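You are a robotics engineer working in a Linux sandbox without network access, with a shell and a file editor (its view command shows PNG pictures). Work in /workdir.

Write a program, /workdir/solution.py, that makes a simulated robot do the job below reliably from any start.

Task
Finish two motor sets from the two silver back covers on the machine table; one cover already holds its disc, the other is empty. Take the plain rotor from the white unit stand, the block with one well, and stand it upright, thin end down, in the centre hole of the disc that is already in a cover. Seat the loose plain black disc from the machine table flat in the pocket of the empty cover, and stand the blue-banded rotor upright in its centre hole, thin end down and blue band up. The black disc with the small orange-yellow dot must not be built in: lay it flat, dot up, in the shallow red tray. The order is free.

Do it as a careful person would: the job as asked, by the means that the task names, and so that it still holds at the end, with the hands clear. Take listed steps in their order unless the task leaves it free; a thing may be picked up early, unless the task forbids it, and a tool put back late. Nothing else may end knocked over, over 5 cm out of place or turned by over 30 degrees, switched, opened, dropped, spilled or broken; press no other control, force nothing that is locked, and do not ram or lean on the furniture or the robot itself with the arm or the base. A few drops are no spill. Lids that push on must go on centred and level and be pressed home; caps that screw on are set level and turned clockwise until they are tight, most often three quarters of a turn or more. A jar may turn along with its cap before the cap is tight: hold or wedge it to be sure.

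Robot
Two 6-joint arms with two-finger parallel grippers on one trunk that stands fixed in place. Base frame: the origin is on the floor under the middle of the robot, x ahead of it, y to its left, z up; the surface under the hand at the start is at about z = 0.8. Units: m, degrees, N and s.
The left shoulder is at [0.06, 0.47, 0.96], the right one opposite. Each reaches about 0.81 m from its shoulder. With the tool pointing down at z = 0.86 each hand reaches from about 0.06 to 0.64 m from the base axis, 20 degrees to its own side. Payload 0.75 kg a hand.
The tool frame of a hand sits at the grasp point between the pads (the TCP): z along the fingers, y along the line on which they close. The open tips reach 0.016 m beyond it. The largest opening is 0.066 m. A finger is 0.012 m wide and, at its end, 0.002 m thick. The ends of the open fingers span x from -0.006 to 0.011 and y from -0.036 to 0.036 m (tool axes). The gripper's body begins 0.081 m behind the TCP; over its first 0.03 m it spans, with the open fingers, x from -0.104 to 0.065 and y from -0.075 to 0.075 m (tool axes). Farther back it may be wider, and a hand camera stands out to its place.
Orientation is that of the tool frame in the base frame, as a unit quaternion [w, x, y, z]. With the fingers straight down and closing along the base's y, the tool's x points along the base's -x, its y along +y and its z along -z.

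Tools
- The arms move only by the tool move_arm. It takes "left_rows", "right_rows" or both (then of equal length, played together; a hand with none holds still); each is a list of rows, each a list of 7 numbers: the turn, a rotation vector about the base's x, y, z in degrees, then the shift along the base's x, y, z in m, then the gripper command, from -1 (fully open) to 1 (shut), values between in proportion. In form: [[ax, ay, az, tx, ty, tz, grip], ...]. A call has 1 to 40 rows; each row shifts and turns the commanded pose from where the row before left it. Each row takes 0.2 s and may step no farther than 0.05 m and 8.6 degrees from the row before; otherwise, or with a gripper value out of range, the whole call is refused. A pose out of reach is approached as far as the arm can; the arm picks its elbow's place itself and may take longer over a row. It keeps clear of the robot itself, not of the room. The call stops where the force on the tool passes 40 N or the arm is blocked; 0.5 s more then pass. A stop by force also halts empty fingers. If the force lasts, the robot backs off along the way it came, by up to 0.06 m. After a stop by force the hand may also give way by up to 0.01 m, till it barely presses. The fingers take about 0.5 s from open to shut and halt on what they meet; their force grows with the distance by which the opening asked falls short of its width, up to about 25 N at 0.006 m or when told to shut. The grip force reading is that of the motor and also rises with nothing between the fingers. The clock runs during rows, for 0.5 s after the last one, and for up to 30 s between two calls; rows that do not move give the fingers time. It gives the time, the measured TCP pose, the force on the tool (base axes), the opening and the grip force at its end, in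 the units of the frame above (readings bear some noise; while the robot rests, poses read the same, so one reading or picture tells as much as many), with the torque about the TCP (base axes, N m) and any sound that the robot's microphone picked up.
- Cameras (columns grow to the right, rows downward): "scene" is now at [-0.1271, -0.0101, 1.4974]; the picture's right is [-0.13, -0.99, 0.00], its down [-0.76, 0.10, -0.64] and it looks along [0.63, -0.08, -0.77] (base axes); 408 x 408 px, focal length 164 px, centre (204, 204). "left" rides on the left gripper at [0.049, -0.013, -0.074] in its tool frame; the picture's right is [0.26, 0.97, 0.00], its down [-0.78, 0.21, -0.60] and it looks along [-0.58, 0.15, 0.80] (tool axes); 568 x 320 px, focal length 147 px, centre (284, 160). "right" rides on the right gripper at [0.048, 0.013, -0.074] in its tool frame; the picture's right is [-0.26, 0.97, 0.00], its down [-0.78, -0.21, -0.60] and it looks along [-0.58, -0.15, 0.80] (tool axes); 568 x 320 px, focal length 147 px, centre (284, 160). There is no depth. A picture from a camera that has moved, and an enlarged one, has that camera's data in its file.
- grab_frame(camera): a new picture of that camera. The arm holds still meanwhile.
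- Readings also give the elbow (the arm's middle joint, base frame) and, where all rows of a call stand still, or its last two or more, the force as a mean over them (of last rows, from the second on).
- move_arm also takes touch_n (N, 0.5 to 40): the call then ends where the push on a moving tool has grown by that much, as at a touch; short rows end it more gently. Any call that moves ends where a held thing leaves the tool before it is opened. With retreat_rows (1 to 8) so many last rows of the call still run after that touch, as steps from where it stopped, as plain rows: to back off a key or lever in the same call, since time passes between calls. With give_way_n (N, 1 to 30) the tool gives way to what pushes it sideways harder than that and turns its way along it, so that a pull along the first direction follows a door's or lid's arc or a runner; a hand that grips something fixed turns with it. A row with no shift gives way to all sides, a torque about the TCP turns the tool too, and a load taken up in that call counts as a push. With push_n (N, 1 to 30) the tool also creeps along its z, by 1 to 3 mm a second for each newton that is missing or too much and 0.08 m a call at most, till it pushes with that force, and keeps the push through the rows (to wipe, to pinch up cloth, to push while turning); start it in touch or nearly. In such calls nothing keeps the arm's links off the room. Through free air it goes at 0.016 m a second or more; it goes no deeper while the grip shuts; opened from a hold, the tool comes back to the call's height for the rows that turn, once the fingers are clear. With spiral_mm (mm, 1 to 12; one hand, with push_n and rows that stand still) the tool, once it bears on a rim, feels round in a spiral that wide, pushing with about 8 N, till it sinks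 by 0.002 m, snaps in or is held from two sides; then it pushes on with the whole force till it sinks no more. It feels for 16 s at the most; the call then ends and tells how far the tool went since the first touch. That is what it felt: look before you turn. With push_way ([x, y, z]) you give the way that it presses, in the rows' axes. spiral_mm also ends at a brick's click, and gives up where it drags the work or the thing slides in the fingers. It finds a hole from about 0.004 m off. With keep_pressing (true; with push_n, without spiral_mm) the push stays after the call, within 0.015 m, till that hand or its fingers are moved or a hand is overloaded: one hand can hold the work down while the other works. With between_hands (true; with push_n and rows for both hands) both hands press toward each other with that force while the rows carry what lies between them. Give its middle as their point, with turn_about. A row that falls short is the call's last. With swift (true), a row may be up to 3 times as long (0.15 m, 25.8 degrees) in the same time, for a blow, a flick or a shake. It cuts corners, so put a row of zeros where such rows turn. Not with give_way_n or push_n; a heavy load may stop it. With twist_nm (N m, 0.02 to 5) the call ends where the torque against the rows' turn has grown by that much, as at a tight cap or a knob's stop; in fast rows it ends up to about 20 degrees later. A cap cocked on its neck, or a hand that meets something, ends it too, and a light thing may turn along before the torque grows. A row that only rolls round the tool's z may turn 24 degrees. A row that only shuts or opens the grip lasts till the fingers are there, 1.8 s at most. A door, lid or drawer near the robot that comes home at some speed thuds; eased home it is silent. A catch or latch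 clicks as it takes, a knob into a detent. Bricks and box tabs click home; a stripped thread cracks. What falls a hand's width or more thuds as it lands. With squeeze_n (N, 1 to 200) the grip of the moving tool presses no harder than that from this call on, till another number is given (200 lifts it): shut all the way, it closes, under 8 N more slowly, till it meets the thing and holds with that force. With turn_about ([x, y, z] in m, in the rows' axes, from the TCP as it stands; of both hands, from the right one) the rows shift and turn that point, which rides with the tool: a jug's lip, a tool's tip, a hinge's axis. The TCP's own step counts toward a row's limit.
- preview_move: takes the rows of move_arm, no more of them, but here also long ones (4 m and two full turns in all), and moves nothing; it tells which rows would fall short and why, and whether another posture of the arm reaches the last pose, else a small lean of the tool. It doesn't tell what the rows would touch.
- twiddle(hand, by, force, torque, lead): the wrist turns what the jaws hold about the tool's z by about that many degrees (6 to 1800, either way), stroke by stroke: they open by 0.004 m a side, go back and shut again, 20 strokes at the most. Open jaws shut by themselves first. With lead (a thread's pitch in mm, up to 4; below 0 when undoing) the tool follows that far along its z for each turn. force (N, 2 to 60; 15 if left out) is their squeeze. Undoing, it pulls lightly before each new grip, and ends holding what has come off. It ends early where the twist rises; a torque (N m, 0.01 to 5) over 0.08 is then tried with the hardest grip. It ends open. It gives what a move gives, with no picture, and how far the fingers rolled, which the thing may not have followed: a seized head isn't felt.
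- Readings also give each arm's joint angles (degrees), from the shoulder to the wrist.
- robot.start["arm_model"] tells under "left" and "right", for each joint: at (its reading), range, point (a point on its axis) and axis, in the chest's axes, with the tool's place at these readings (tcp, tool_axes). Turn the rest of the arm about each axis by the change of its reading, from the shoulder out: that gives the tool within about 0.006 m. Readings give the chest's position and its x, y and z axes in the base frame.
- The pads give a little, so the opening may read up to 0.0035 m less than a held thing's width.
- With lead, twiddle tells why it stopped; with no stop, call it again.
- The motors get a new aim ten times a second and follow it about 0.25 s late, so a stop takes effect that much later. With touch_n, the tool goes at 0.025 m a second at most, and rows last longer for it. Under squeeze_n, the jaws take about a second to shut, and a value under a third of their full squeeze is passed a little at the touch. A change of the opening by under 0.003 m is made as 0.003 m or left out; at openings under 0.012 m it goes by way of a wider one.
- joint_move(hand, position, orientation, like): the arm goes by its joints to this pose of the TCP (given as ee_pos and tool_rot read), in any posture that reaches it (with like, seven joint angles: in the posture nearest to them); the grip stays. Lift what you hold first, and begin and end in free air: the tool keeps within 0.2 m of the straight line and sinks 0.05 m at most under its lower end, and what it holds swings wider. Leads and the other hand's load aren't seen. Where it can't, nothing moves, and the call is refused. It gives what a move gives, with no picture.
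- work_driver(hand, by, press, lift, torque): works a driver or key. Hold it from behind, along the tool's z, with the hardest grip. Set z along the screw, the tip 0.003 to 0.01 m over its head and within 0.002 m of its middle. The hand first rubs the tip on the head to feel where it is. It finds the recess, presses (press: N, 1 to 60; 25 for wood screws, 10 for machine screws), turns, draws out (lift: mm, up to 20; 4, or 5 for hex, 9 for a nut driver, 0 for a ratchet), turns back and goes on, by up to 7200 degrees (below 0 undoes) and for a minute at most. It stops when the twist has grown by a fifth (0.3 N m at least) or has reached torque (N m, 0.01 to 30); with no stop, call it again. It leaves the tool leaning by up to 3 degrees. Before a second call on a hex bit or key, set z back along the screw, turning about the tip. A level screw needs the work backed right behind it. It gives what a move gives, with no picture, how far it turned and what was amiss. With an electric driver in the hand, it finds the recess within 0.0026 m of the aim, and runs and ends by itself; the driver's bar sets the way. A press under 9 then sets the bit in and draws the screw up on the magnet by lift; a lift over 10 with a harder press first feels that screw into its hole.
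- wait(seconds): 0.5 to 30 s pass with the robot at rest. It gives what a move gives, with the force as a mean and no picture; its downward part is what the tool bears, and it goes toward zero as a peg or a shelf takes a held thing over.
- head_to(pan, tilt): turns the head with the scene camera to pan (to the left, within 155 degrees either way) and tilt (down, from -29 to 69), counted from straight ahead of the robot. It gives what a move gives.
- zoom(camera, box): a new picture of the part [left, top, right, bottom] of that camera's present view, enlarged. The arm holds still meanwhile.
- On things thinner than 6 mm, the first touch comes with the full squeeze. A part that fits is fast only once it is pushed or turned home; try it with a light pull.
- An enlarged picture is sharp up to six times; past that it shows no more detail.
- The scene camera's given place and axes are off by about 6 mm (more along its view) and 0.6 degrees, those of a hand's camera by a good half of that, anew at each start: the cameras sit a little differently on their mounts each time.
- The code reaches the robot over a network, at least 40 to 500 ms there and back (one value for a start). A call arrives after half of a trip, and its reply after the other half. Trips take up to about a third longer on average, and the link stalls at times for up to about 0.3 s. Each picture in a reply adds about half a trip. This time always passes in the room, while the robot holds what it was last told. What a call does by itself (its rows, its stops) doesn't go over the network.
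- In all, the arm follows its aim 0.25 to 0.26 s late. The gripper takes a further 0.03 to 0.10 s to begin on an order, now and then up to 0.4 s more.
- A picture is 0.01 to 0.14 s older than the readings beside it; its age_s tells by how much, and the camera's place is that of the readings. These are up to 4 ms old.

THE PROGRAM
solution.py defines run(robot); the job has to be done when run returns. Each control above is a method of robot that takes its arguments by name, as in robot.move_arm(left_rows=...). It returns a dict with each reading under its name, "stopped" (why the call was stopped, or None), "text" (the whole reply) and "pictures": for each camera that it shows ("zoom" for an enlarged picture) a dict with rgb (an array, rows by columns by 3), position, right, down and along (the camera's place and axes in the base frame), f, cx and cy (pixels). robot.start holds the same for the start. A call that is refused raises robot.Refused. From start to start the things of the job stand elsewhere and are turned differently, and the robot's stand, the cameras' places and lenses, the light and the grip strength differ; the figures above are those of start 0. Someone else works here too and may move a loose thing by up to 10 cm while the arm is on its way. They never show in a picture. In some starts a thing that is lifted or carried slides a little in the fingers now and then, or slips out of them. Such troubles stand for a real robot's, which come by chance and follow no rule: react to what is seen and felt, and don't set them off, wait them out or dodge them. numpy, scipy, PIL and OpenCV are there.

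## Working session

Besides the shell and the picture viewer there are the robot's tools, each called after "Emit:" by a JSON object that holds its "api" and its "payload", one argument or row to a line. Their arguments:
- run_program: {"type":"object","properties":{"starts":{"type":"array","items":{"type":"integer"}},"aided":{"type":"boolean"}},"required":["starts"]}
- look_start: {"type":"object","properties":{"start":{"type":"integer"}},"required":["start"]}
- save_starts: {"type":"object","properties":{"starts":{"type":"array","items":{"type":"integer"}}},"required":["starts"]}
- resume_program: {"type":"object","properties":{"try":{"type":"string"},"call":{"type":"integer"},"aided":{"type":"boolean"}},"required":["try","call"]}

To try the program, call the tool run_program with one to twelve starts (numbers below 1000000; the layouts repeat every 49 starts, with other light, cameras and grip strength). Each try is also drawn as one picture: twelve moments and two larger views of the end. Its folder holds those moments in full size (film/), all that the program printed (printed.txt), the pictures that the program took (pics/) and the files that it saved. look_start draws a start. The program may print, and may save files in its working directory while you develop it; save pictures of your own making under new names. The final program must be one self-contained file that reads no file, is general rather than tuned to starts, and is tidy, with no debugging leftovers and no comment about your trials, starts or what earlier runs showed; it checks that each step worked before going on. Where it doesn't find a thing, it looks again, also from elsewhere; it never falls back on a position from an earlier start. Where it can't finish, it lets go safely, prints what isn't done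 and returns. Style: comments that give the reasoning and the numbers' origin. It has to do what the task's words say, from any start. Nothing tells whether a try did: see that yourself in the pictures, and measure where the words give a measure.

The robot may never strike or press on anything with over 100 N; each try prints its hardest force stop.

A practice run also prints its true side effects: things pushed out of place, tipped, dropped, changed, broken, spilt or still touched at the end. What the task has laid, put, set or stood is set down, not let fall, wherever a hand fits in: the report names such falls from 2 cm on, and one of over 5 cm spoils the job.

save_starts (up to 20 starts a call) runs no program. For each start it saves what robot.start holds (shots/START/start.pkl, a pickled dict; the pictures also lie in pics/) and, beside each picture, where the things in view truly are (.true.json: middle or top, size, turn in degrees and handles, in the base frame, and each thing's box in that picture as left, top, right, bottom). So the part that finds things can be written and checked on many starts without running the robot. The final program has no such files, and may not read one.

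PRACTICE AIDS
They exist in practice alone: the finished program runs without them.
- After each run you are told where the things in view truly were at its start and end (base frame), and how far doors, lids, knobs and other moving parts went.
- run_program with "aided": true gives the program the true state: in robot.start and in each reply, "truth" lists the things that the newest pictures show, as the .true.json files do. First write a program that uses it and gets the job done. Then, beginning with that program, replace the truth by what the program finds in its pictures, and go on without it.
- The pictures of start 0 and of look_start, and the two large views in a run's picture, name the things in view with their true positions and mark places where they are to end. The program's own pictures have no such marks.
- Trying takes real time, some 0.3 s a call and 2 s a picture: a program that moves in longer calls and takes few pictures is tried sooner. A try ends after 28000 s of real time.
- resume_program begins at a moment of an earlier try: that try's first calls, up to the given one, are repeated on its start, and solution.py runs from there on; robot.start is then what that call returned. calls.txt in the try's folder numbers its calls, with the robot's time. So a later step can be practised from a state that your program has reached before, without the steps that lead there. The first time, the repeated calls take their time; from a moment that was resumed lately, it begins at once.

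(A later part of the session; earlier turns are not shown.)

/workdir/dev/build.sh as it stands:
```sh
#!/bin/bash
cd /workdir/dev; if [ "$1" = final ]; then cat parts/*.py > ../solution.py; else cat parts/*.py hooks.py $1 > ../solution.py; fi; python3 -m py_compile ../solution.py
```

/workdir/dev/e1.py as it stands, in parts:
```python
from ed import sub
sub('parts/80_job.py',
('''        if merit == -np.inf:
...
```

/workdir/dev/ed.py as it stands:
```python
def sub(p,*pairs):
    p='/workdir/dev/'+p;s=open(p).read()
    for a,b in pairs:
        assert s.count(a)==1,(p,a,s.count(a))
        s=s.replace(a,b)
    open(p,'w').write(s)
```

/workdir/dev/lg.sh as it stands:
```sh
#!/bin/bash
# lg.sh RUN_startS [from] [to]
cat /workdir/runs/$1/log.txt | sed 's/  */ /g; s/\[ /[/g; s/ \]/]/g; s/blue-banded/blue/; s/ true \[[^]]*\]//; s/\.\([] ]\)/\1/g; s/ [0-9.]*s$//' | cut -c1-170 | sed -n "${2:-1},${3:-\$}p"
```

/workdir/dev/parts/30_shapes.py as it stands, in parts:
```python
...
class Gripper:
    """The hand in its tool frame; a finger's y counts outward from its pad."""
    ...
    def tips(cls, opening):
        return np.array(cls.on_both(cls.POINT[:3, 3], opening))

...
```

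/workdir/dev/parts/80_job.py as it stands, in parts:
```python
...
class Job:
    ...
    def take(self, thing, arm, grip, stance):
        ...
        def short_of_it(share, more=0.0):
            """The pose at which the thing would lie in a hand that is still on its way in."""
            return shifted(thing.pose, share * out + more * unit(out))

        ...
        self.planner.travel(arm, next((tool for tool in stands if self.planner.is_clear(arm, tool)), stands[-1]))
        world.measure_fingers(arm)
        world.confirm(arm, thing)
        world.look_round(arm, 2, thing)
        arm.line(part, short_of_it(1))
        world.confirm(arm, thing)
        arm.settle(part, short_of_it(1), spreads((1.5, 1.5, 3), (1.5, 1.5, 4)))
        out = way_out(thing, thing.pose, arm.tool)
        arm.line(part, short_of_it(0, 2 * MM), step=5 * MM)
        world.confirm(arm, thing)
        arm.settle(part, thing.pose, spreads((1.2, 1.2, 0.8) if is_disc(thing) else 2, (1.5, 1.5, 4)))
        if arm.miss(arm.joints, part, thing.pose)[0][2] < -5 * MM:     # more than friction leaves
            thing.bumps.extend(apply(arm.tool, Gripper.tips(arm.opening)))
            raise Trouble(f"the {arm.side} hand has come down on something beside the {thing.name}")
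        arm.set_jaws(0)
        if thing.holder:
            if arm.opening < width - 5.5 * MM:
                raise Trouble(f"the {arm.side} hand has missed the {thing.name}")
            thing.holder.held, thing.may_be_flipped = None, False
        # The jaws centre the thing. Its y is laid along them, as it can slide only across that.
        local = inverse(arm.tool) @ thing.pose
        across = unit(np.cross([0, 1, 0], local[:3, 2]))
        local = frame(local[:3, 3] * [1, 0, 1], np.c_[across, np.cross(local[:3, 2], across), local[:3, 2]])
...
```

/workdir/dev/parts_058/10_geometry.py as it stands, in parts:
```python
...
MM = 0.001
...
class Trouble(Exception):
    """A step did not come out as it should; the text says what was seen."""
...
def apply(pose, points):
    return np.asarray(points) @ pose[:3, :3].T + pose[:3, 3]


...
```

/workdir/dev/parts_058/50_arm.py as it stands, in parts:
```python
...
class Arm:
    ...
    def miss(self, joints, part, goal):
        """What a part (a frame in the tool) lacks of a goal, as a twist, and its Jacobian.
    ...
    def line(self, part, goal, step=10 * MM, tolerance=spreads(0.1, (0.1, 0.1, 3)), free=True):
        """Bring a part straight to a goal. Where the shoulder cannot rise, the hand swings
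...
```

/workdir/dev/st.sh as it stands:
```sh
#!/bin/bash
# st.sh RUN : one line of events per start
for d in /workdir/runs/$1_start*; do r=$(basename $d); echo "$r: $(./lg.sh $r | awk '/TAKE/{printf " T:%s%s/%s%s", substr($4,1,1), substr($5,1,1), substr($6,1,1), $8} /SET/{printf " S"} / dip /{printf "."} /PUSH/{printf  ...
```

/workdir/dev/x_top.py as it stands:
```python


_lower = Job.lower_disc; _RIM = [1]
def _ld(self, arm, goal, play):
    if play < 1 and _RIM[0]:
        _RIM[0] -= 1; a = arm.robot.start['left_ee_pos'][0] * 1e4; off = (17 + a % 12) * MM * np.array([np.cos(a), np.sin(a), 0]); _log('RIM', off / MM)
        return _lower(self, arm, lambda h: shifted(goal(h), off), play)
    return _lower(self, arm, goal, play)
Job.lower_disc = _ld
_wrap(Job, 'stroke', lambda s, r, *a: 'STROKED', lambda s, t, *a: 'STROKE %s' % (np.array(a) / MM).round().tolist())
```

```bash
cd /workdir/dev; ./lg.sh 060_start201 | grep -v "scene\|find" | head -60 | cut -c1-150
```

```text
 0.0 c1 fingers right True [3 1.4 7.7 0.2 0.1 0.1]
 0.0 c2 fingers left True [0.4 2.1 6.9 0.1 0.2 -0]
 0.0 c9 STOCK done [1, 1, 0, 0]
 0.0 c9 TAKE dotted disc right lean 35
 715.1 c10 jaws 66 -> 65.9
 723.4 c11 travel right to [631 -137.9 883.9] miss [-1.2 0.7 -0.5 -0.2 -0.3 -0.3] q [36.4 50.7 50.4 -26.1 52.6 48] zero [0 0 0 0 0 0]
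 723.4 c11 fingers right True [3 1.4 7.7 0.2 0.1 0.1]
 723.4 c12 v003 right dotted disc ok f147 sup 0.96 n 100 sur 1.9 err [2 6.6 -0.2] tilt 0.0/0
 726.7 c13 line miss [0.4 2.7 3.7 0.2 -0.7] F [8 7 -1] over -1.8
 726.7 c14 v004 right dotted disc ok f171 sup 0.97 n 101 sur 1.3 err [1.8 7.4 -0.2] tilt 0.1/0
 728.9 c15 edge miss [0.9 1.7 4 0.4 -1] F [16 11 -1]
 730.5 c16 edge miss [0.2 1.3 3.8 0.3 -0.9] F [4 2 0]
 732.1 c17 edge miss [-0.3 0.7 3.8 0.3 -0.8] F [8 7 4]
 733.8 c18 edge miss [-0.2 0.8 3.9 0.2 -1] F [14 12 2]
 735.4 c19 edge miss [-0.2 0.5 3.8 0.3 -1.2] F [12 9 2]
 736.9 c20 edge miss [-0.8 0.2 3.9 0.5 -1.3] F [18 15 3]
 739.2 c21 line miss [2.8 0.7 16.7 0.4 -1] F [1 3 11] over -1.7
 739.2 c22 v005 right dotted disc ok f166 sup 0.96 n 100 sur 1.6 err [2 7.8 -0.2] tilt 0.1/0
 741.3 c23 PRINT the right arm stopped: stopped in row 4 (right hand): the force on the tool passed its limit at 40 N (the readings are from after the
 750.0 c24 travel right to [330 -440 1040] miss [-1.5 0.1 4.9 0.3 0 0.2] q [5 -17.4 111 2.3 88 5.4] zero [1.2 0.7 -0.5 -2 -1.7 0.5]
 750.0 c24 fingers right True [3 1.3 7.7 0.1 0.1 0.1]
 750.0 c24 fingers left True [0.4 2.1 6.9 0.1 0.2 -0]
 750.0 c31 STOCK done [1, 1, 0, 0]
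 750.0 c31 TAKE dotted disc right lean 35
 765.3 c32 jaws 66 -> 65.9
 777.2 c34 travel right to [626.8 -144.8 883.9] miss [0.3 -2 -13.3 -0.8 1 -0.2] q [36.4 55.4 42.6 -28.2 65 60.1] zero [1.2 0.7 -0.6 -2 -1.7 0.6]
 777.2 c34 fingers right True [3 1.3 7.7 0.1 0.1 0.1]
 777.2 c35 v012 right dotted disc ok f180 sup 0.97 n 101 sur 1.0 err [2.4 7.3 -0.1] tilt 0.1/0
 779.9 c36 line miss [1.3 2.1 3.7 0.2 -0.3] F [24 19 -3] over -1.5
 779.9 c37 v013 right dotted disc ok f172 sup 0.90 n 94 sur 1.2 err [2.1 7.3 -0.1] tilt 0.1/0
 782.1 c38 edge miss [0.4 1 4.2 0.1 -0.4] F [1 2 -4]
 783.7 c39 edge miss [2.2 2.7 7.9 0.3 -0.8] F [-13 -10 -2]
 785.2 c40 edge miss [3.2 3 9.8 0.2 -0.9] F [-17 -12 -2]
 787.0 c41 edge miss [2.5 2.9 4.6 0.1 -0.6] F [2 1 -1]
 788.5 c42 edge miss [2.8 2.9 6.7 0.2 -0.8] F [-17 -13 -2]
 790.1 c43 edge miss [0.8 2.2 4 0.4 -1] F [24 17 0]
 794.9 c44 line miss [1.4 3.7 16.7 0.8 -1.7] F [-11 -8 4] over -1.5
 794.9 c45 v014 right dotted disc ok f173 sup 0.88 n 92 sur 0.9 err [2 7.4 -0.1] tilt 0.1/0
 797.0 c46 edge miss [2.7 3.3 18.1 1.1 -2.5] F [12 10 13]
 798.5 c47 edge miss [3.7 2.4 18.2 1.4 -3.1] F [12 11 10]
 800.1 c48 edge miss [4.1 2.5 18.3 1.5 -2.7] F [2 3 9]
 801.6 c49 edge miss [4.5 2.8 18.3 1.1 -2.6] F [-8 -4 14]
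 803.2 c50 edge miss [5.7 2.5 18.3 1.4 -3.1] F [14 11 16]
 804.8 c51 edge miss [5.5 2.3 18.2 1.6 -2.9] F [16 13 16]
 804.8 c51 PRINT the right hand has come down on something beside the dotted disc
 808.3 c52 line miss [-10.1 -9.8 -21.1 -2 3.3] F [-16 -13 0] over -2.1
 816.2 c53 travel right to [330 -440 1040] miss [-4.2 -2.7 -12.6 -0.9 1.1 1] q [5.2 -16.8 113.9 1.8 85.7 4.3] zero [1.3 0.7 -0.5 -2.6 -1.7 1.2]
 816.2 c53 fingers right True [2.9 1.3 7.7 0.1 0.1 0.1]
 816.2 c53 fingers left True [0.4 2.1 6.9 0.1 0.2 -0]
 816.2 c60 STOCK done [1, 1, 0, 0]
 816.2 c60 TAKE dotted disc right lean 25
 832.0 c61 jaws 66 -> 65.9
 840.3 c62 travel right to [628.6 -150.8 884.3] miss [-1.5 0.2 -16 -0.9 1.4 0.3] q [27.7 52.1 45.7 4.1 60.4 -5.1] zero [1.3 0.7 -0.5 -2.6 -1.6 1.2]
 840.3 c62 fingers right True [2.9 1.3 7.7 0.1 0.1 0.1]
 840.3 c63 v021 right dotted disc ok f205 sup 0.92 n 96 sur 1.0 err [3.1 6 -0.1] tilt 0.1/0
 843.0 c64 line miss [3.7 -1.5 -0.4 0.1 -0.4] F [25 11 -1] over -1.6
 843.0 c65 v022 right dotted disc ok f170 sup 0.89 n 93 sur 0.4 err [2.4 5.7 -0.1] tilt 0.1/0
 845.0 c66 edge miss [2 1.7 10.1 0.3 -0.8] F [2 2 2]
 846.6 c67 edge miss [0.5 -0.4 0.4 -0.3 -0.1] F [21 10 0]
 848.5 c68 line miss [2 -2.4 3.3 -0 -0.2] F [9 3 1] over -1.6
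```

```bash
cd /workdir/dev; python3 - <<'E'
from ed import sub
sub('parts/80_job.py',
('''        if arm.miss(arm.joints, part, thing.pose)[0][2] < -5 * MM:     # more than friction leaves
            thing.bumps.extend(apply(arm.tool, Gripper.tips(arm.opening)))
            raise Trouble(f"the {arm.side} hand has come down on something beside the {thing.name}")
''',''),
('''        arm.line(part, short_of_it(0, 2 * MM), step=5 * MM)
''','''        arm.line(part, short_of_it(0, 2 * MM), step=5 * MM)
        if (arm.tool @ part - thing.pose)[2, 3] > 12 * MM:      # friction leaves less than a centimetre
            thing.bumps.extend(apply(arm.tool, Gripper.tips(arm.opening)))
            raise Trouble(f"the {arm.side} hand has come down on something beside the {thing.name}")
'''))
E
./build.sh x_top.py
```

```text
(no output)
```

Emit:
{"api": "run_program", "payload": {
  "starts": [203,204,205,206],
  "aided": true
}}

```text
start 203: the program ran to its end; ended at 299 s after 182 calls; force stops 0; side effects: none; picture: runs/061_start203/film.png
truly, at the start (base frame, m): rotor middle [0.527, 0.065, 0.912], turned -90.0 degrees; inertia disc bore top [0.465, 0.23, 0.798], turned -102.0 degrees; inertia disc middle [0.364, -0.126, 0.804], turned -146.0 degrees; back cover pocket top [0.519, -0.06, 0.813], turned -172.0 degrees; blue banded rotor middle [0.505, -0.253, 0.82], turned -90.0 degrees; inertia disc bore top [0.364, -0.126, 0.785], turned 37.0 degrees; test disc middle [0.395, 0.14, 0.806], turned 78.0 degrees; red reject tray top [0.713, -0.247, 0.803], turned 118.0 degrees; inertia disc middle [0.465, 0.23, 0.817], turned -90.0 degrees; back cover middle [0.465, 0.23, 0.812], turned -90.0 degrees; white unit stand middle [0.527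, 0.065, 0.834], turned -90.0 degrees; bench scale middle [0.46, -0.45, 0.809], turned -90.0 degrees; back cover middle [0.519, -0.06, 0.812], turned -170.0 degrees; bench scale tare button middle [0.374, -0.505, 0.819], slid to -0.0 (shut 0.0, open 0.002); press power switch middle [0.626, 0.25, 0.844], turned to 90.0 degrees (shut 0.0, open 90.0); red emergency stop middle [0.665, 0.195, 0.858], slid to 0.0 (shut 0.0, open 0.008)
truly, at the end (base frame, m): rotor middle [0.465, 0.23, 0.88], turned -105.0 degrees; inertia disc bore top [0.465, 0.23, 0.798], turned -102.0 degrees; inertia disc middle [0.52, -0.059, 0.817], turned -132.0 degrees; back cover pocket top [0.52, -0.059, 0.813], turned -172.0 degrees; blue banded rotor middle [0.521, -0.058, 0.88], turned 70.0 degrees; inertia disc bore top [0.52, -0.059, 0.798], turned 51.0 degrees; test disc middle [0.71, -0.249, 0.81], turned 47.0 degrees; red reject tray top [0.713, -0.247, 0.803], turned 118.0 degrees; bench scale tare button middle [0.374, -0.505, 0.819], slid to -0.0 (shut 0.0, open 0.002); bench scale middle [0.46, -0.45, 0.809], turned -90.0 degrees; gauge measure button middle [0.395, -0.668, 0.842], slid to -0.0 (shut 0.0, open 0.004); inertia disc middle [0.465, 0.23, 0.817], turned -90.0 degrees; back cover middle [0.465, 0.23, 0.812], turned -90.0 degrees; arbor press ram middle [0.71, -0.45, 1.123], slid to 0.0 (shut 0.0, open 0.039); press power switch middle [0.626, 0.25, 0.844], turned to 90.0 degrees (shut 0.0, open 90.0); arbor press lever middle [0.716, -0.495, 1.228], turned to -0.0 degrees (shut 0.0, open 90.0)
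truly, parts that move: bench scale tare button slides from 0 (shut) to 2 (open) mm: -0 at the start, -0 to -0 on the way, -0 at the end; press power switch turns from 0 (shut) to 90 (open) degrees: 90 at the start, 90 to 90 on the way, 90 at the end; red emergency stop slides from 0 (shut) to 8 (open) mm: 0 at the start, 0 to 0 on the way, 0 at the end; gauge measure button slides from 0 (shut) to 4 (open) mm: -0 at the start, -0 to -0 on the way, -0 at the end; arbor press ram slides from 0 (shut) to 39 (open) mm: 0 at the start, 0 to 0 on the way, 0 at the end; arbor press lever turns from 0 (shut) to 90 (open) degrees: -0 at the start, -0 to -0 on the way, -0 at the end; index button slides from 0 (shut) to 4 (open) mm: -0 at the start, -0 to -0 on the way, -0 at the end; back button slides from 0 (shut) to 4 (open) mm: -0 at the start, -0 to -0 on the way, -0 at the end
the plain disc does not show in the pocket

start 204: the program ran to its end; ended at 308 s after 202 calls; force stops 0; side effects: none; picture: runs/061_start204/film.png
truly, at the start (base frame, m): rotor middle [0.477, 0.065, 0.912], turned -90.0 degrees; inertia disc bore top [0.415, 0.23, 0.798], turned -102.0 degrees; inertia disc middle [0.346, -0.162, 0.804], turned 164.0 degrees; back cover pocket top [0.469, -0.136, 0.813], turned -131.0 degrees; blue banded rotor middle [0.455, -0.253, 0.82], turned -90.0 degrees; inertia disc bore top [0.346, -0.162, 0.785], turned -13.0 degrees; test disc middle [0.306, 0.079, 0.806], turned -42.0 degrees; red reject tray top [0.643, -0.229, 0.803], turned 86.0 degrees; back cover middle [0.469, -0.136, 0.812], turned -129.0 degrees; bench scale middle [0.41, -0.45, 0.809], turned -90.0 degrees; top drawer middle [0.436, 0.626, 0.637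], slid to 0.0 (shut 0.0, open 0.34); bench scale tare button middle [0.324, -0.505, 0.819], slid to -0.0 (shut 0.0, open 0.002); arbor press ram middle [0.66, -0.45, 1.123], slid to 0.0 (shut 0.0, open 0.039); red reject tray middle [0.643, -0.229, 0.815], turned 86.0 degrees; white unit stand middle [0.477, 0.065, 0.834], turned -90.0 degrees; green rack middle [0.595, 0.01, 0.811], turned -90.0 degrees
truly, at the end (base frame, m): rotor middle [0.415, 0.23, 0.88], turned 178.0 degrees; inertia disc bore top [0.414, 0.23, 0.798], turned -102.0 degrees; inertia disc middle [0.469, -0.136, 0.817], turned 150.0 degrees; back cover pocket top [0.469, -0.136, 0.813], turned -131.0 degrees; blue banded rotor middle [0.47, -0.136, 0.88], turned 84.0 degrees; inertia disc bore top [0.469, -0.136, 0.798], turned -27.0 degrees; test disc middle [0.665, -0.23, 0.81], turned -48.0 degrees; red reject tray top [0.643, -0.229, 0.803], turned 86.0 degrees; bench scale tare button middle [0.324, -0.505, 0.819], slid to -0.0 (shut 0.0, open 0.002); bench scale middle [0.41, -0.45, 0.809], turned -90.0 degrees; gauge measure button middle [0.345, -0.668, 0.842], slid to -0.0 (shut 0.0, open 0.004); inertia disc middle [0.414, 0.23, 0.817], turned -90.0 degrees; gauge probe middle [0.4, -0.744, 0.955], slid to -0.0 (shut 0.0, open 0.06); back cover middle [0.415, 0.23, 0.812], turned -90.0 degrees; arbor press ram middle [0.66, -0.45, 1.123], slid to 0.0 (shut 0.0, open 0.039); arbor press lever middle [0.666, -0.495, 1.228], turned to -0.0 degrees (shut 0.0, open 90.0)
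truly, parts that move: top drawer slides from 0 (shut) to 340 (open) mm: 0 at the start, 0 to 0 on the way, 0 at the end; bench scale tare button slides from 0 (shut) to 2 (open) mm: -0 at the start, -0 to -0 on the way, -0 at the end; arbor press ram slides from 0 (shut) to 39 (open) mm: 0 at the start, 0 to 0 on the way, 0 at the end; gauge measure button slides from 0 (shut) to 4 (open) mm: -0 at the start, -0 to -0 on the way, -0 at the end; gauge probe slides from 0 (shut) to 60 (open) mm: -0 at the start, -0 to -0 on the way, -0 at the end; arbor press lever turns from 0 (shut) to 90 (open) degrees: -0 at the start, -0 to -0 on the way, -0 at the end; press power switch turns from 0 (shut) to 90 (open) degrees: 90 at the start, 90 to 90 on the way, 90 at the end; index button slides from 0 (shut) to 4 (open) mm: -0 at the start, -0 to -0 on the way, -0 at the end
the plain disc does not show in the pocket
the right arm stopped: stopped in row 10 (right hand): the held thing left the tool; the commanded pose is now the measured one
the dotted disc is not in the fingers, which read 0 mm

start 205: the program ran to its end; ended at 325 s after 215 calls; force stops 0; side effects: none; picture: runs/061_start205/film.png
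truly, at the start (base frame, m): rotor middle [0.477, 0.065, 0.912], turned -90.0 degrees; inertia disc bore top [0.415, 0.23, 0.798], turned -102.0 degrees; inertia disc middle [0.308, -0.199, 0.804], turned 55.0 degrees; back cover pocket top [0.442, -0.096, 0.813], turned -82.0 degrees; blue banded rotor middle [0.455, -0.252, 0.82], turned -90.0 degrees; inertia disc bore top [0.308, -0.199, 0.785], turned -122.0 degrees; test disc middle [0.333, 0.06, 0.806], turned 46.0 degrees; red reject tray top [0.732, -0.225, 0.803], turned 103.0 degrees; back cover middle [0.442, -0.096, 0.812], turned -80.0 degrees; top drawer middle [0.436, 0.626, 0.637], slid to 0.0 (shut 0.0, open 0.34); bench scale middle [0.41, -0.45, 0.809], turned -90.0 degrees; bench scale tare button middle [0.324, -0.505, 0.819], slid to -0.0 (shut 0.0, open 0.002); white unit stand middle [0.477, 0.065, 0.834], turned -90.0 degrees; arbor press ram middle [0.66, -0.45, 1.123], slid to 0.0 (shut 0.0, open 0.039)
truly, at the end (base frame, m): rotor middle [0.415, 0.23, 0.88], turned -91.0 degrees; inertia disc bore top [0.415, 0.23, 0.798], turned -102.0 degrees; inertia disc middle [0.442, -0.096, 0.817], turned 56.0 degrees; back cover pocket top [0.442, -0.096, 0.813], turned -82.0 degrees; blue banded rotor middle [0.442, -0.095, 0.88], turned 65.0 degrees; inertia disc bore top [0.442, -0.096, 0.798], turned -121.0 degrees; test disc middle [0.71, -0.231, 0.81], turned 31.0 degrees; red reject tray top [0.732, -0.225, 0.803], turned 103.0 degrees; bench scale tare button middle [0.324, -0.505, 0.819], slid to -0.0 (shut 0.0, open 0.002); bench scale middle [0.41, -0.45, 0.809], turned -90.0 degrees; gauge measure button middle [0.345, -0.668, 0.842], slid to -0.0 (shut 0.0, open 0.004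); inertia disc middle [0.415, 0.23, 0.817], turned -90.0 degrees; gauge probe middle [0.4, -0.744, 0.955], slid to -0.0 (shut 0.0, open 0.06); back cover middle [0.415, 0.23, 0.812], turned -90.0 degrees; arbor press ram middle [0.66, -0.45, 1.123], slid to 0.0 (shut 0.0, open 0.039); press power switch middle [0.576, 0.25, 0.844], turned to 90.0 degrees (shut 0.0, open 90.0)
truly, parts that move: top drawer slides from 0 (shut) to 340 (open) mm: 0 at the start, 0 to 0 on the way, 0 at the end; bench scale tare button slides from 0 (shut) to 2 (open) mm: -0 at the start, -0 to -0 on the way, -0 at the end; arbor press ram slides from 0 (shut) to 39 (open) mm: 0 at the start, 0 to 0 on the way, 0 at the end; gauge measure button slides from 0 (shut) to 4 (open) mm: -0 at the start, -0 to -0 on the way, -0 at the end; gauge probe slides from 0 (shut) to 60 (open) mm: -0 at the start, -0 to -0 on the way, -0 at the end; arbor press lever turns from 0 (shut) to 90 (open) degrees: -0 at the start, -0 to -0 on the way, -0 at the end; press power switch turns from 0 (shut) to 90 (open) degrees: 90 at the start, 90 to 90 on the way, 90 at the end; index button slides from 0 (shut) to 4 (open) mm: -0 at the start, -0 to -0 on the way, -0 at the end
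the plain disc does not show in the pocket
the right arm stopped: stopped in row 7 (right hand): the held thing left the tool; the commanded pose is now the measured one
the blue-banded rotor is not in the fingers, which read 0 mm

start 206: the program ran to its end; ended at 363 s after 253 calls; force stops 0; side effects: none; picture: runs/061_start206/film.png
truly, at the start (base frame, m): rotor middle [0.477, 0.065, 0.912], turned -90.0 degrees; inertia disc bore top [0.415, 0.23, 0.798], turned -102.0 degrees; inertia disc middle [0.31, -0.106, 0.804], turned 155.0 degrees; back cover pocket top [0.431, -0.133, 0.813], turned 109.0 degrees; blue banded rotor middle [0.455, -0.253, 0.82], turned -90.0 degrees; inertia disc bore top [0.31, -0.106, 0.785], turned -22.0 degrees; test disc middle [0.317, 0.021, 0.806], turned -120.0 degrees; red reject tray top [0.714, -0.27, 0.803], turned -179.0 degrees; back cover middle [0.431, -0.133, 0.812], turned 111.0 degrees; top drawer middle [0.436, 0.626, 0.637], slid to 0.0 (shut 0.0, open 0.34); bench scale middle [0.41, -0.45, 0.809], turned -90.0 degrees; white unit stand middle [0.477, 0.065, 0.834], turned -90.0 degrees; bench scale tare button middle [0.324, -0.505, 0.819], slid to -0.0 (shut 0.0, open 0.002); arbor press ram middle [0.66, -0.45, 1.123], slid to 0.0 (shut 0.0, open 0.039)
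truly, at the end (base frame, m): rotor middle [0.417, 0.23, 0.88], turned 177.0 degrees; inertia disc bore top [0.416, 0.23, 0.798], turned -102.0 degrees; inertia disc middle [0.431, -0.132, 0.817], turned 140.0 degrees; back cover pocket top [0.431, -0.132, 0.813], turned 109.0 degrees; blue banded rotor middle [0.432, -0.132, 0.88], turned -167.0 degrees; inertia disc bore top [0.431, -0.132, 0.798], turned -37.0 degrees; test disc middle [0.69, -0.27, 0.81], turned 168.0 degrees; red reject tray top [0.714, -0.27, 0.803], turned -179.0 degrees; bench scale tare button middle [0.324, -0.505, 0.819], slid to -0.0 (shut 0.0, open 0.002); bench scale middle [0.41, -0.45, 0.809], turned -90.0 degrees; gauge measure button middle [0.345, -0.668, 0.842], slid to -0.0 (shut 0.0, open 0.004); inertia disc middle [0.416, 0.23, 0.817], turned -90.0 degrees; gauge probe middle [0.4, -0.744, 0.955], slid to -0.0 (shut 0.0, open 0.06); back cover middle [0.416, 0.23, 0.812], turned -90.0 degrees; arbor press ram middle [0.66, -0.45, 1.123], slid to 0.0 (shut 0.0, open 0.039); press power switch middle [0.576, 0.25, 0.844], turned to 90.0 degrees (shut 0.0, open 90.0)
truly, parts that move: top drawer slides from 0 (shut) to 340 (open) mm: 0 at the start, 0 to 0 on the way, 0 at the end; bench scale tare button slides from 0 (shut) to 2 (open) mm: -0 at the start, -0 to -0 on the way, -0 at the end; arbor press ram slides from 0 (shut) to 39 (open) mm: 0 at the start, 0 to 0 on the way, 0 at the end; gauge measure button slides from 0 (shut) to 4 (open) mm: -0 at the start, -0 to -0 on the way, -0 at the end; gauge probe slides from 0 (shut) to 60 (open) mm: -0 at the start, -0 to -0 on the way, -0 at the end; arbor press lever turns from 0 (shut) to 90 (open) degrees: -0 at the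 start, -0 to -0 on the way, -0 at the end; press power switch turns from 0 (shut) to 90 (open) degrees: 90 at the start, 90 to 90 on the way, 90 at the end; index button slides from 0 (shut) to 4 (open) mm: -0 at the start, -0 to -0 on the way, -0 at the end
the plain disc does not show in the pocket
the right camera does not show the blue-banded rotor where it should be
the right arm stopped: stopped in row 7 (right hand): the held thing left the tool; the commanded pose is now the measured one
the blue-banded rotor is not in the fingers, which read 0 mm
```

```bash
cd /workdir/dev; ./st.sh 061; cp -r parts parts_061; ./build.sh
```

```text
061_start203:  | T:pr/l45 S.. T:pd/r15 S... ! | PUSH T:dd/r35 S. T:br/r60 Sd.. |
061_start204:  | T:pr/l45 S.. T:pd/r5 S... ! | PUSH T:dd/r15 S ! ! | T:dd/r25 S. T:br/r60 Sd.. |
061_start205:  | T:pr/l45 S.. T:pd/r5 S... ! | PUSH T:dd/r35 S. T:br/r55 Sd ! ! | T:br/r60 S.. |
061_start206:  | T:pr/l45 S... T:pd/r5 S... ! | PUSH T:dd/r25 S. T:br/r55 ! | T:br/r65 Sd ! ! | T:br/r60 Sd.. |
```

Emit:
{"api": "run_program", "payload": {
  "starts": [207,208,209,210,211,212,213,214,215,216,217,218],
  "aided": true
}}

```text
start 207: the program ran to its end; ended at 272 s after 171 calls; force stops 0; side effects: none; picture: runs/062_start207/film.png
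truly, at the start (base frame, m): rotor middle [0.527, 0.065, 0.912], turned -90.0 degrees; inertia disc bore top [0.465, 0.23, 0.798], turned -102.0 degrees; inertia disc middle [0.364, -0.255, 0.804], turned -164.0 degrees; back cover pocket top [0.507, -0.063, 0.813], turned -10.0 degrees; blue banded rotor middle [0.505, -0.252, 0.82], turned -90.0 degrees; inertia disc bore top [0.364, -0.255, 0.785], turned 19.0 degrees; test disc middle [0.348, 0.087, 0.806], turned -95.0 degrees; red reject tray top [0.726, -0.263, 0.803], turned 45.0 degrees; back cover middle [0.507, -0.063, 0.812], turned -8.0 degrees; white unit stand middle [0.527, 0.065, 0.834], turned -90.0 degrees; top drawer middle [0.486, 0.626, 0.637], slid to 0.0 (shut 0.0, open 0.34); bench scale middle [0.46, -0.45, 0.809], turned -90.0 degrees; bench scale tare button middle [0.374, -0.505, 0.819], slid to -0.0 (shut 0.0, open 0.002)
truly, at the end (base frame, m): rotor middle [0.466, 0.23, 0.88], turned -106.0 degrees; inertia disc bore top [0.465, 0.23, 0.798], turned -102.0 degrees; inertia disc middle [0.507, -0.063, 0.817], turned -107.0 degrees; back cover pocket top [0.507, -0.063, 0.813], turned -10.0 degrees; blue banded rotor middle [0.507, -0.062, 0.88], turned 70.0 degrees; inertia disc bore top [0.507, -0.063, 0.798], turned 76.0 degrees; test disc middle [0.709, -0.278, 0.81], turned -142.0 degrees; red reject tray top [0.726, -0.263, 0.803], turned 45.0 degrees; bench scale tare button middle [0.374, -0.505, 0.819], slid to -0.0 (shut 0.0, open 0.002); bench scale middle [0.46, -0.45, 0.809], turned -90.0 degrees; gauge measure button middle [0.395, -0.668, 0.842], slid to -0.0 (shut 0.0, open 0.004); inertia disc middle [0.465, 0.23, 0.817], turned -90.0 degrees; back cover middle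 [0.465, 0.23, 0.812], turned -90.0 degrees; arbor press ram middle [0.71, -0.45, 1.123], slid to 0.0 (shut 0.0, open 0.039); press power switch middle [0.626, 0.25, 0.844], turned to 90.0 degrees (shut 0.0, open 90.0); arbor press lever middle [0.716, -0.495, 1.228], turned to -0.0 degrees (shut 0.0, open 90.0)
truly, parts that move: top drawer slides from 0 (shut) to 340 (open) mm: 0 at the start, 0 to 0 on the way, 0 at the end; bench scale tare button slides from 0 (shut) to 2 (open) mm: -0 at the start, -0 to -0 on the way, -0 at the end; gauge measure button slides from 0 (shut) to 4 (open) mm: -0 at the start, -0 to -0 on the way, -0 at the end; gauge probe slides from 0 (shut) to 60 (open) mm: -0 at the start, -0 to -0 on the way, -0 at the end; arbor press ram slides from 0 (shut) to 39 (open) mm: 0 at the start, 0 to 0 on the way, 0 at the end; arbor press lever turns from 0 (shut) to 90 (open) degrees: -0 at the start, -0 to -0 on the way, -0 at the end; gauge air valve turns from 0 (shut) to 90 (open) degrees: 0 at the start, 0 to 0 on the way, 0 at the end; press power switch turns from 0 (shut) to 90 (open) degrees: 90 at the start, 90 to 90 on the way, 90 at the end
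the right camera does not show the dotted disc where it should be

start 208: the program ran to its end; ended at 323 s after 170 calls; force stops 0; side effects: none; picture: runs/062_start208/film.png
truly, at the start (base frame, m): rotor middle [0.477, 0.065, 0.912], turned -90.0 degrees; inertia disc bore top [0.415, 0.23, 0.798], turned -102.0 degrees; inertia disc middle [0.328, -0.134, 0.804], turned -45.0 degrees; back cover pocket top [0.471, -0.06, 0.813], turned -44.0 degrees; blue banded rotor middle [0.455, -0.252, 0.82], turned -90.0 degrees; inertia disc bore top [0.328, -0.134, 0.785], turned 138.0 degrees; test disc middle [0.322, 0.027, 0.806], turned 73.0 degrees; red reject tray top [0.693, -0.219, 0.803], turned -161.0 degrees; top drawer middle [0.436, 0.626, 0.637], slid to 0.0 (shut 0.0, open 0.34); back cover middle [0.471, -0.06, 0.812], turned -42.0 degrees; bench scale middle [0.41, -0.45, 0.809], turned -90.0 degrees; white unit stand middle [0.477, 0.065, 0.834], turned -90.0 degrees; bench scale tare button middle [0.324, -0.505, 0.819], slid to -0.0 (shut 0.0, open 0.002); arbor press ram middle [0.66, -0.45, 1.123], slid to 0.0 (shut 0.0, open 0.039)
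truly, at the end (base frame, m): rotor middle [0.416, 0.229, 0.88], turned -108.0 degrees; inertia disc bore top [0.415, 0.23, 0.798], turned -102.0 degrees; inertia disc middle [0.472, -0.06, 0.817], turned -46.0 degrees; back cover pocket top [0.471, -0.06, 0.813], turned -44.0 degrees; blue banded rotor middle [0.472, -0.059, 0.88], turned 83.0 degrees; inertia disc bore top [0.472, -0.06, 0.798], turned 137.0 degrees; test disc middle [0.669, -0.228, 0.81], turned 44.0 degrees; red reject tray top [0.693, -0.219, 0.803], turned -161.0 degrees; bench scale tare button middle [0.324, -0.505, 0.819], slid to -0.0 (shut 0.0, open 0.002); bench scale middle [0.41, -0.45, 0.809], turned -90.0 degrees; gauge measure button middle [0.345, -0.668, 0.842], slid to -0.0 (shut 0.0, open 0.004); inertia disc middle [0.415, 0.23, 0.817], turned -90.0 degrees; back cover middle [0.415, 0.23, 0.812], turned -90.0 degrees; gauge probe middle [0.4, -0.744, 0.955], slid to -0.0 (shut 0.0, open 0.06); arbor press ram middle [0.66, -0.45, 1.123], slid to 0.0 (shut 0.0, open 0.039); arbor press lever middle [0.666, -0.495, 1.228], turned to -0.0 degrees (shut 0.0, open 90.0)
truly, parts that move: top drawer slides from 0 (shut) to 340 (open) mm: 0 at the start, 0 to 0 on the way, 0 at the end; bench scale tare button slides from 0 (shut) to 2 (open) mm: -0 at the start, -0 to -0 on the way, -0 at the end; arbor press ram slides from 0 (shut) to 39 (open) mm: 0 at the start, 0 to 0 on the way, 0 at the end; gauge measure button slides from 0 (shut) to 4 (open) mm: -0 at the start, -0 to -0 on the way, -0 at the end; gauge probe slides from 0 (shut) to 60 (open) mm: -0 at the start, -0 to -0 on the way, -0 at the end; arbor press lever turns from 0 (shut) to 90 (open) degrees: -0 at the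 start, -0 to -0 on the way, -0 at the end; gauge air valve turns from 0 (shut) to 90 (open) degrees: 0 at the start, 0 to 0 on the way, 0 at the end; index button slides from 0 (shut) to 4 (open) mm: -0 at the start, -0 to -0 on the way, -0 at the end
the right camera does not show the plain disc where it should be

start 209: the program ran to its end; ended at 304 s after 188 calls; force stops 0; side effects: none; picture: runs/062_start209/film.png
truly, at the start (base frame, m): rotor middle [0.477, 0.015, 0.912], turned -90.0 degrees; inertia disc bore top [0.415, 0.18, 0.798], turned -102.0 degrees; inertia disc middle [0.323, -0.206, 0.804], turned -137.0 degrees; back cover pocket top [0.45, -0.129, 0.813], turned 98.0 degrees; blue banded rotor middle [0.455, -0.303, 0.82], turned -90.0 degrees; inertia disc bore top [0.323, -0.206, 0.785], turned 46.0 degrees; test disc middle [0.333, -0.07, 0.806], turned -96.0 degrees; red reject tray top [0.721, -0.269, 0.803], turned -12.0 degrees; top drawer middle [0.436, 0.576, 0.637], slid to 0.0 (shut 0.0, open 0.34); back cover middle [0.45, -0.129, 0.812], turned 100.0 degrees; bench scale middle [0.41, -0.5, 0.809], turned -90.0 degrees; bench scale tare button middle [0.324, -0.555, 0.819], slid to -0.0 (shut 0.0, open 0.002); arbor press ram middle [0.66, -0.5, 1.123], slid to 0.0 (shut 0.0, open 0.039)
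truly, at the end (base frame, m): rotor middle [0.415, 0.179, 0.88], turned -169.0 degrees; inertia disc bore top [0.415, 0.179, 0.798], turned -102.0 degrees; inertia disc middle [0.451, -0.129, 0.817], turned -162.0 degrees; back cover pocket top [0.451, -0.128, 0.813], turned 98.0 degrees; blue banded rotor middle [0.452, -0.128, 0.88], turned 83.0 degrees; inertia disc bore top [0.451, -0.129, 0.798], turned 21.0 degrees; test disc middle [0.699, -0.263, 0.81], turned -36.0 degrees; red reject tray top [0.721, -0.269, 0.803], turned -12.0 degrees; bench scale middle [0.41, -0.5, 0.809], turned -90.0 degrees; bench scale tare button middle [0.324, -0.555, 0.819], slid to -0.0 (shut 0.0, open 0.002); gauge measure button middle [0.345, -0.718, 0.842], slid to -0.0 (shut 0.0, open 0.004); arbor press ram middle [0.66, -0.5, 1.123], slid to 0.0 (shut 0.0, open 0.039); inertia disc middle [0.415, 0.179, 0.817], turned -90.0 degrees; back cover middle [0.415, 0.18, 0.812], turned -90.0 degrees; gauge probe middle [0.4, -0.794, 0.955], slid to -0.0 (shut 0.0, open 0.06); press power switch middle [0.576, 0.2, 0.844], turned to 90.0 degrees (shut 0.0, open 90.0)
truly, parts that move: top drawer slides from 0 (shut) to 340 (open) mm: 0 at the start, 0 to 0 on the way, 0 at the end; bench scale tare button slides from 0 (shut) to 2 (open) mm: -0 at the start, -0 to -0 on the way, -0 at the end; arbor press ram slides from 0 (shut) to 39 (open) mm: 0 at the start, 0 to 0 on the way, 0 at the end; gauge measure button slides from 0 (shut) to 4 (open) mm: -0 at the start, -0 to -0 on the way, -0 at the end; gauge probe slides from 0 (shut) to 60 (open) mm: -0 at the start, -0 to -0 on the way, -0 at the end; arbor press lever turns from 0 (shut) to 90 (open) degrees: -0 at the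 start, -0 to -0 on the way, -0 at the end; press power switch turns from 0 (shut) to 90 (open) degrees: 90 at the start, 90 to 90 on the way, 90 at the end; index button slides from 0 (shut) to 4 (open) mm: -0 at the start, -0 to -0 on the way, -0 at the end
the right camera does not show the plain disc where it should be

start 210: the program ran to its end; ended at 297 s after 160 calls; force stops 0; side effects: none; picture: runs/062_start210/film.png
truly, at the start (base frame, m): rotor middle [0.477, 0.065, 0.912], turned -90.0 degrees; inertia disc bore top [0.415, 0.23, 0.798], turned -102.0 degrees; inertia disc middle [0.309, -0.205, 0.804], turned 123.0 degrees; back cover pocket top [0.445, -0.162, 0.813], turned 144.0 degrees; blue banded rotor middle [0.455, -0.253, 0.82], turned -90.0 degrees; inertia disc bore top [0.309, -0.205, 0.785], turned -54.0 degrees; test disc middle [0.358, 0.12, 0.806], turned -174.0 degrees; red reject tray top [0.689, -0.277, 0.803], turned -8.0 degrees; back cover middle [0.445, -0.162, 0.812], turned 146.0 degrees; bench scale middle [0.41, -0.45, 0.809], turned -90.0 degrees; bench scale tare button middle [0.324, -0.505, 0.819], slid to -0.0 (shut 0.0, open 0.002); arbor press ram middle [0.66, -0.45, 1.123], slid to 0.0 (shut 0.0, open 0.039); white unit stand middle [0.477, 0.065, 0.834], turned -90.0 degrees; top drawer middle [0.436, 0.626, 0.637], slid to 0.0 (shut 0.0, open 0.34); red reject tray middle [0.689, -0.277, 0.815], turned -8.0 degrees; green rack middle [0.595, 0.01, 0.811], turned -90.0 degrees
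truly, at the end (base frame, m): rotor middle [0.415, 0.229, 0.88], turned -105.0 degrees; inertia disc bore top [0.415, 0.229, 0.798], turned -101.0 degrees; inertia disc middle [0.445, -0.162, 0.817], turned 123.0 degrees; back cover pocket top [0.445, -0.163, 0.813], turned 144.0 degrees; blue banded rotor middle [0.446, -0.162, 0.88], turned 85.0 degrees; inertia disc bore top [0.445, -0.162, 0.798], turned -54.0 degrees; test disc middle [0.664, -0.275, 0.81], turned 126.0 degrees; red reject tray top [0.689, -0.277, 0.803], turned -8.0 degrees; bench scale tare button middle [0.324, -0.505, 0.819], slid to -0.0 (shut 0.0, open 0.002); bench scale middle [0.41, -0.45, 0.809], turned -90.0 degrees; gauge measure button middle [0.345, -0.668, 0.842], slid to -0.0 (shut 0.0, open 0.004); inertia disc middle [0.415, 0.229, 0.817], turned -89.0 degrees; gauge probe middle [0.4, -0.744, 0.955], slid to -0.0 (shut 0.0, open 0.06); back cover middle [0.415, 0.23, 0.812], turned -90.0 degrees; arbor press ram middle [0.66, -0.45, 1.123], slid to 0.0 (shut 0.0, open 0.039); press power switch middle [0.576, 0.25, 0.844], turned to 90.0 degrees (shut 0.0, open 90.0)
truly, parts that move: bench scale tare button slides from 0 (shut) to 2 (open) mm: -0 at the start, -0 to -0 on the way, -0 at the end; arbor press ram slides from 0 (shut) to 39 (open) mm: 0 at the start, 0 to 0 on the way, 0 at the end; top drawer slides from 0 (shut) to 340 (open) mm: 0 at the start, 0 to 0 on the way, 0 at the end; gauge measure button slides from 0 (shut) to 4 (open) mm: -0 at the start, -0 to -0 on the way, -0 at the end; gauge probe slides from 0 (shut) to 60 (open) mm: -0 at the start, -0 to -0 on the way, -0 at the end; arbor press lever turns from 0 (shut) to 90 (open) degrees: -0 at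 the start, -0 to -0 on the way, -0 at the end; press power switch turns from 0 (shut) to 90 (open) degrees: 90 at the start, 90 to 90 on the way, 90 at the end; index button slides from 0 (shut) to 4 (open) mm: -0 at the start, -0 to -0 on the way, -0 at the end

start 211: the program ran to its end; ended at 387 s after 192 calls; force stops 0; side effects: none; picture: runs/062_start211/film.png
truly, at the start (base frame, m): rotor middle [0.477, 0.115, 0.912], turned -90.0 degrees; inertia disc bore top [0.415, 0.28, 0.798], turned -102.0 degrees; inertia disc middle [0.335, -0.048, 0.804], turned 46.0 degrees; back cover pocket top [0.454, -0.085, 0.813], turned -112.0 degrees; blue banded rotor middle [0.455, -0.202, 0.82], turned -90.0 degrees; inertia disc bore top [0.335, -0.048, 0.785], turned -131.0 degrees; test disc middle [0.332, 0.083, 0.806], turned -123.0 degrees; red reject tray top [0.681, -0.198, 0.803], turned 18.0 degrees; back cover middle [0.454, -0.085, 0.812], turned -110.0 degrees; bench scale middle [0.41, -0.4, 0.809], turned -90.0 degrees; bench scale tare button middle [0.324, -0.455, 0.819], slid to -0.0 (shut 0.0, open 0.002); white unit stand middle [0.477, 0.115, 0.834], turned -90.0 degrees; green rack middle [0.595, 0.06, 0.811], turned -90.0 degrees; arbor press ram middle [0.66, -0.4, 1.123], slid to 0.0 (shut 0.0, open 0.039); red reject tray middle [0.681, -0.198, 0.815], turned 18.0 degrees; top drawer middle [0.436, 0.676, 0.637], slid to 0.0 (shut 0.0, open 0.34)
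truly, at the end (base frame, m): rotor middle [0.415, 0.279, 0.88], turned -108.0 degrees; inertia disc bore top [0.415, 0.28, 0.798], turned -102.0 degrees; inertia disc middle [0.455, -0.085, 0.817], turned 18.0 degrees; back cover pocket top [0.454, -0.085, 0.813], turned -112.0 degrees; blue banded rotor middle [0.455, -0.084, 0.88], turned 70.0 degrees; inertia disc bore top [0.455, -0.085, 0.798], turned -159.0 degrees; test disc middle [0.659, -0.207, 0.81], turned -160.0 degrees; red reject tray top [0.681, -0.198, 0.803], turned 18.0 degrees; bench scale tare button middle [0.324, -0.455, 0.819], slid to -0.0 (shut 0.0, open 0.002); bench scale middle [0.41, -0.4, 0.809], turned -90.0 degrees; gauge measure button middle [0.345, -0.618, 0.842], slid to -0.0 (shut 0.0, open 0.004); gauge probe middle [0.4, -0.694, 0.955], slid to -0.0 (shut 0.0, open 0.06); inertia disc middle [0.415, 0.28, 0.817], turned -90.0 degrees; back cover middle [0.415, 0.28, 0.812], turned -90.0 degrees; arbor press ram middle [0.66, -0.4, 1.123], slid to 0.0 (shut 0.0, open 0.039); arbor press lever middle [0.666, -0.445, 1.228], turned to -0.0 degrees (shut 0.0, open 90.0)
truly, parts that move: bench scale tare button slides from 0 (shut) to 2 (open) mm: -0 at the start, -0 to -0 on the way, -0 at the end; arbor press ram slides from 0 (shut) to 39 (open) mm: 0 at the start, 0 to 0 on the way, 0 at the end; top drawer slides from 0 (shut) to 340 (open) mm: 0 at the start, 0 to 0 on the way, 0 at the end; gauge measure button slides from 0 (shut) to 4 (open) mm: -0 at the start, -0 to -0 on the way, -0 at the end; gauge probe slides from 0 (shut) to 60 (open) mm: -0 at the start, -0 to -0 on the way, -0 at the end; arbor press lever turns from 0 (shut) to 90 (open) degrees: -0 at the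 start, -0 to -0 on the way, -0 at the end; gauge air valve turns from 0 (shut) to 90 (open) degrees: 0 at the start, 0 to 0 on the way, 0 at the end; balancer start button slides from 0 (shut) to 4 (open) mm: -0 at the start, -0 to -0 on the way, -0 at the end
the right camera does not show the plain disc where it should be
the right arm stopped: stopped in row 6 (right hand): the held thing left the tool; the commanded pose is now the measured one
the plain disc is not in the fingers, which read 0 mm

start 212: the program ran to its end; ended at 273 s after 170 calls; force stops 0; side effects: none; picture: runs/062_start212/film.png
truly, at the start (base frame, m): rotor middle [0.477, 0.115, 0.912], turned -90.0 degrees; inertia disc bore top [0.415, 0.28, 0.798], turned -102.0 degrees; inertia disc middle [0.304, -0.148, 0.804], turned -123.0 degrees; back cover pocket top [0.435, -0.078, 0.813], turned 8.0 degrees; blue banded rotor middle [0.455, -0.202, 0.82], turned -90.0 degrees; inertia disc bore top [0.304, -0.148, 0.785], turned 60.0 degrees; test disc middle [0.32, 0.173, 0.806], turned -69.0 degrees; red reject tray top [0.712, -0.182, 0.803], turned 92.0 degrees; back cover middle [0.435, -0.078, 0.812], turned 10.0 degrees; bench scale middle [0.41, -0.4, 0.809], turned -90.0 degrees; bench scale tare button middle [0.324, -0.455, 0.819], slid to -0.0 (shut 0.0, open 0.002); back button middle [0.572, 0.45, 0.839], slid to -0.0 (shut 0.0, open 0.004); arbor press ram middle [0.66, -0.4, 1.123], slid to 0.0 (shut 0.0, open 0.039); top drawer middle [0.436, 0.676, 0.637], slid to 0.0 (shut 0.0, open 0.34); white unit stand middle [0.477, 0.115, 0.834], turned -90.0 degrees; press button middle [0.572, 0.4, 0.839], slid to -0.0 (shut 0.0, open 0.004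)
truly, at the end (base frame, m): rotor middle [0.415, 0.279, 0.88], turned -107.0 degrees; inertia disc bore top [0.414, 0.28, 0.798], turned -102.0 degrees; inertia disc middle [0.434, -0.079, 0.817], turned -136.0 degrees; back cover pocket top [0.434, -0.079, 0.813], turned 8.0 degrees; blue banded rotor middle [0.435, -0.079, 0.88], turned 82.0 degrees; inertia disc bore top [0.434, -0.079, 0.798], turned 47.0 degrees; test disc middle [0.688, -0.206, 0.81], turned -124.0 degrees; red reject tray top [0.712, -0.182, 0.803], turned 92.0 degrees; bench scale tare button middle [0.324, -0.455, 0.819], slid to -0.0 (shut 0.0, open 0.002); bench scale middle [0.41, -0.4, 0.809], turned -90.0 degrees; gauge measure button middle [0.345, -0.618, 0.842], slid to -0.0 (shut 0.0, open 0.004); gauge probe middle [0.4, -0.694, 0.955], slid to -0.0 (shut 0.0, open 0.06); inertia disc middle [0.414, 0.28, 0.817], turned -90.0 degrees; back cover middle [0.414, 0.28, 0.812], turned -90.0 degrees; press power switch middle [0.576, 0.3, 0.844], turned to 90.0 degrees (shut 0.0, open 90.0); arbor press ram middle [0.66, -0.4, 1.123], slid to 0.0 (shut 0.0, open 0.039)
truly, parts that move: bench scale tare button slides from 0 (shut) to 2 (open) mm: -0 at the start, -0 to -0 on the way, -0 at the end; back button slides from 0 (shut) to 4 (open) mm: -0 at the start, -0 to -0 on the way, -0 at the end; arbor press ram slides from 0 (shut) to 39 (open) mm: 0 at the start, 0 to 0 on the way, 0 at the end; top drawer slides from 0 (shut) to 340 (open) mm: 0 at the start, 0 to 0 on the way, 0 at the end; press button slides from 0 (shut) to 4 (open) mm: -0 at the start, -0 to -0 on the way, -0 at the end; gauge measure button slides from 0 (shut) to 4 (open) mm: -0 at the start, -0 to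 -0 on the way, -0 at the end; gauge probe slides from 0 (shut) to 60 (open) mm: -0 at the start, -0 to -0 on the way, -0 at the end; arbor press lever turns from 0 (shut) to 90 (open) degrees: -0 at the start, -0 to -0 on the way, -0 at the end
the right camera does not show the plain disc where it should be

start 213: the program ran to its end; ended at 266 s after 173 calls; force stops 0; side effects: none; picture: runs/062_start213/film.png
truly, at the start (base frame, m): rotor middle [0.477, 0.065, 0.912], turned -90.0 degrees; inertia disc bore top [0.415, 0.23, 0.798], turned -102.0 degrees; inertia disc middle [0.315, -0.169, 0.804], turned -174.0 degrees; back cover pocket top [0.466, -0.154, 0.813], turned 106.0 degrees; blue banded rotor middle [0.455, -0.253, 0.82], turned -90.0 degrees; inertia disc bore top [0.315, -0.169, 0.785], turned 9.0 degrees; test disc middle [0.339, 0.125, 0.806], turned -109.0 degrees; red reject tray top [0.709, -0.255, 0.803], turned 159.0 degrees; back cover middle [0.466, -0.154, 0.812], turned 108.0 degrees; top drawer middle [0.436, 0.626, 0.637], slid to 0.0 (shut 0.0, open 0.34); white unit stand middle [0.477, 0.065, 0.834], turned -90.0 degrees; bench scale middle [0.41, -0.45, 0.809], turned -90.0 degrees; bench scale tare button middle [0.324, -0.505, 0.819], slid to -0.0 (shut 0.0, open 0.002); arbor press ram middle [0.66, -0.45, 1.123], slid to 0.0 (shut 0.0, open 0.039)
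truly, at the end (base frame, m): rotor middle [0.416, 0.229, 0.88], turned 175.0 degrees; inertia disc bore top [0.415, 0.23, 0.798], turned -102.0 degrees; inertia disc middle [0.466, -0.154, 0.817], turned 160.0 degrees; back cover pocket top [0.466, -0.154, 0.813], turned 106.0 degrees; blue banded rotor middle [0.466, -0.153, 0.88], turned 81.0 degrees; inertia disc bore top [0.466, -0.154, 0.798], turned -17.0 degrees; test disc middle [0.686, -0.248, 0.81], turned -175.0 degrees; red reject tray top [0.709, -0.255, 0.803], turned 159.0 degrees; bench scale tare button middle [0.324, -0.505, 0.819], slid to -0.0 (shut 0.0, open 0.002); bench scale middle [0.41, -0.45, 0.809], turned -90.0 degrees; gauge measure button middle [0.345, -0.668, 0.842], slid to -0.0 (shut 0.0, open 0.004); inertia disc middle [0.415, 0.23, 0.817], turned -90.0 degrees; gauge probe middle [0.4, -0.744, 0.955], slid to -0.0 (shut 0.0, open 0.06); back cover middle [0.415, 0.23, 0.812], turned -90.0 degrees; arbor press ram middle [0.66, -0.45, 1.123], slid to 0.0 (shut 0.0, open 0.039); press power switch middle [0.576, 0.25, 0.844], turned to 90.0 degrees (shut 0.0, open 90.0)
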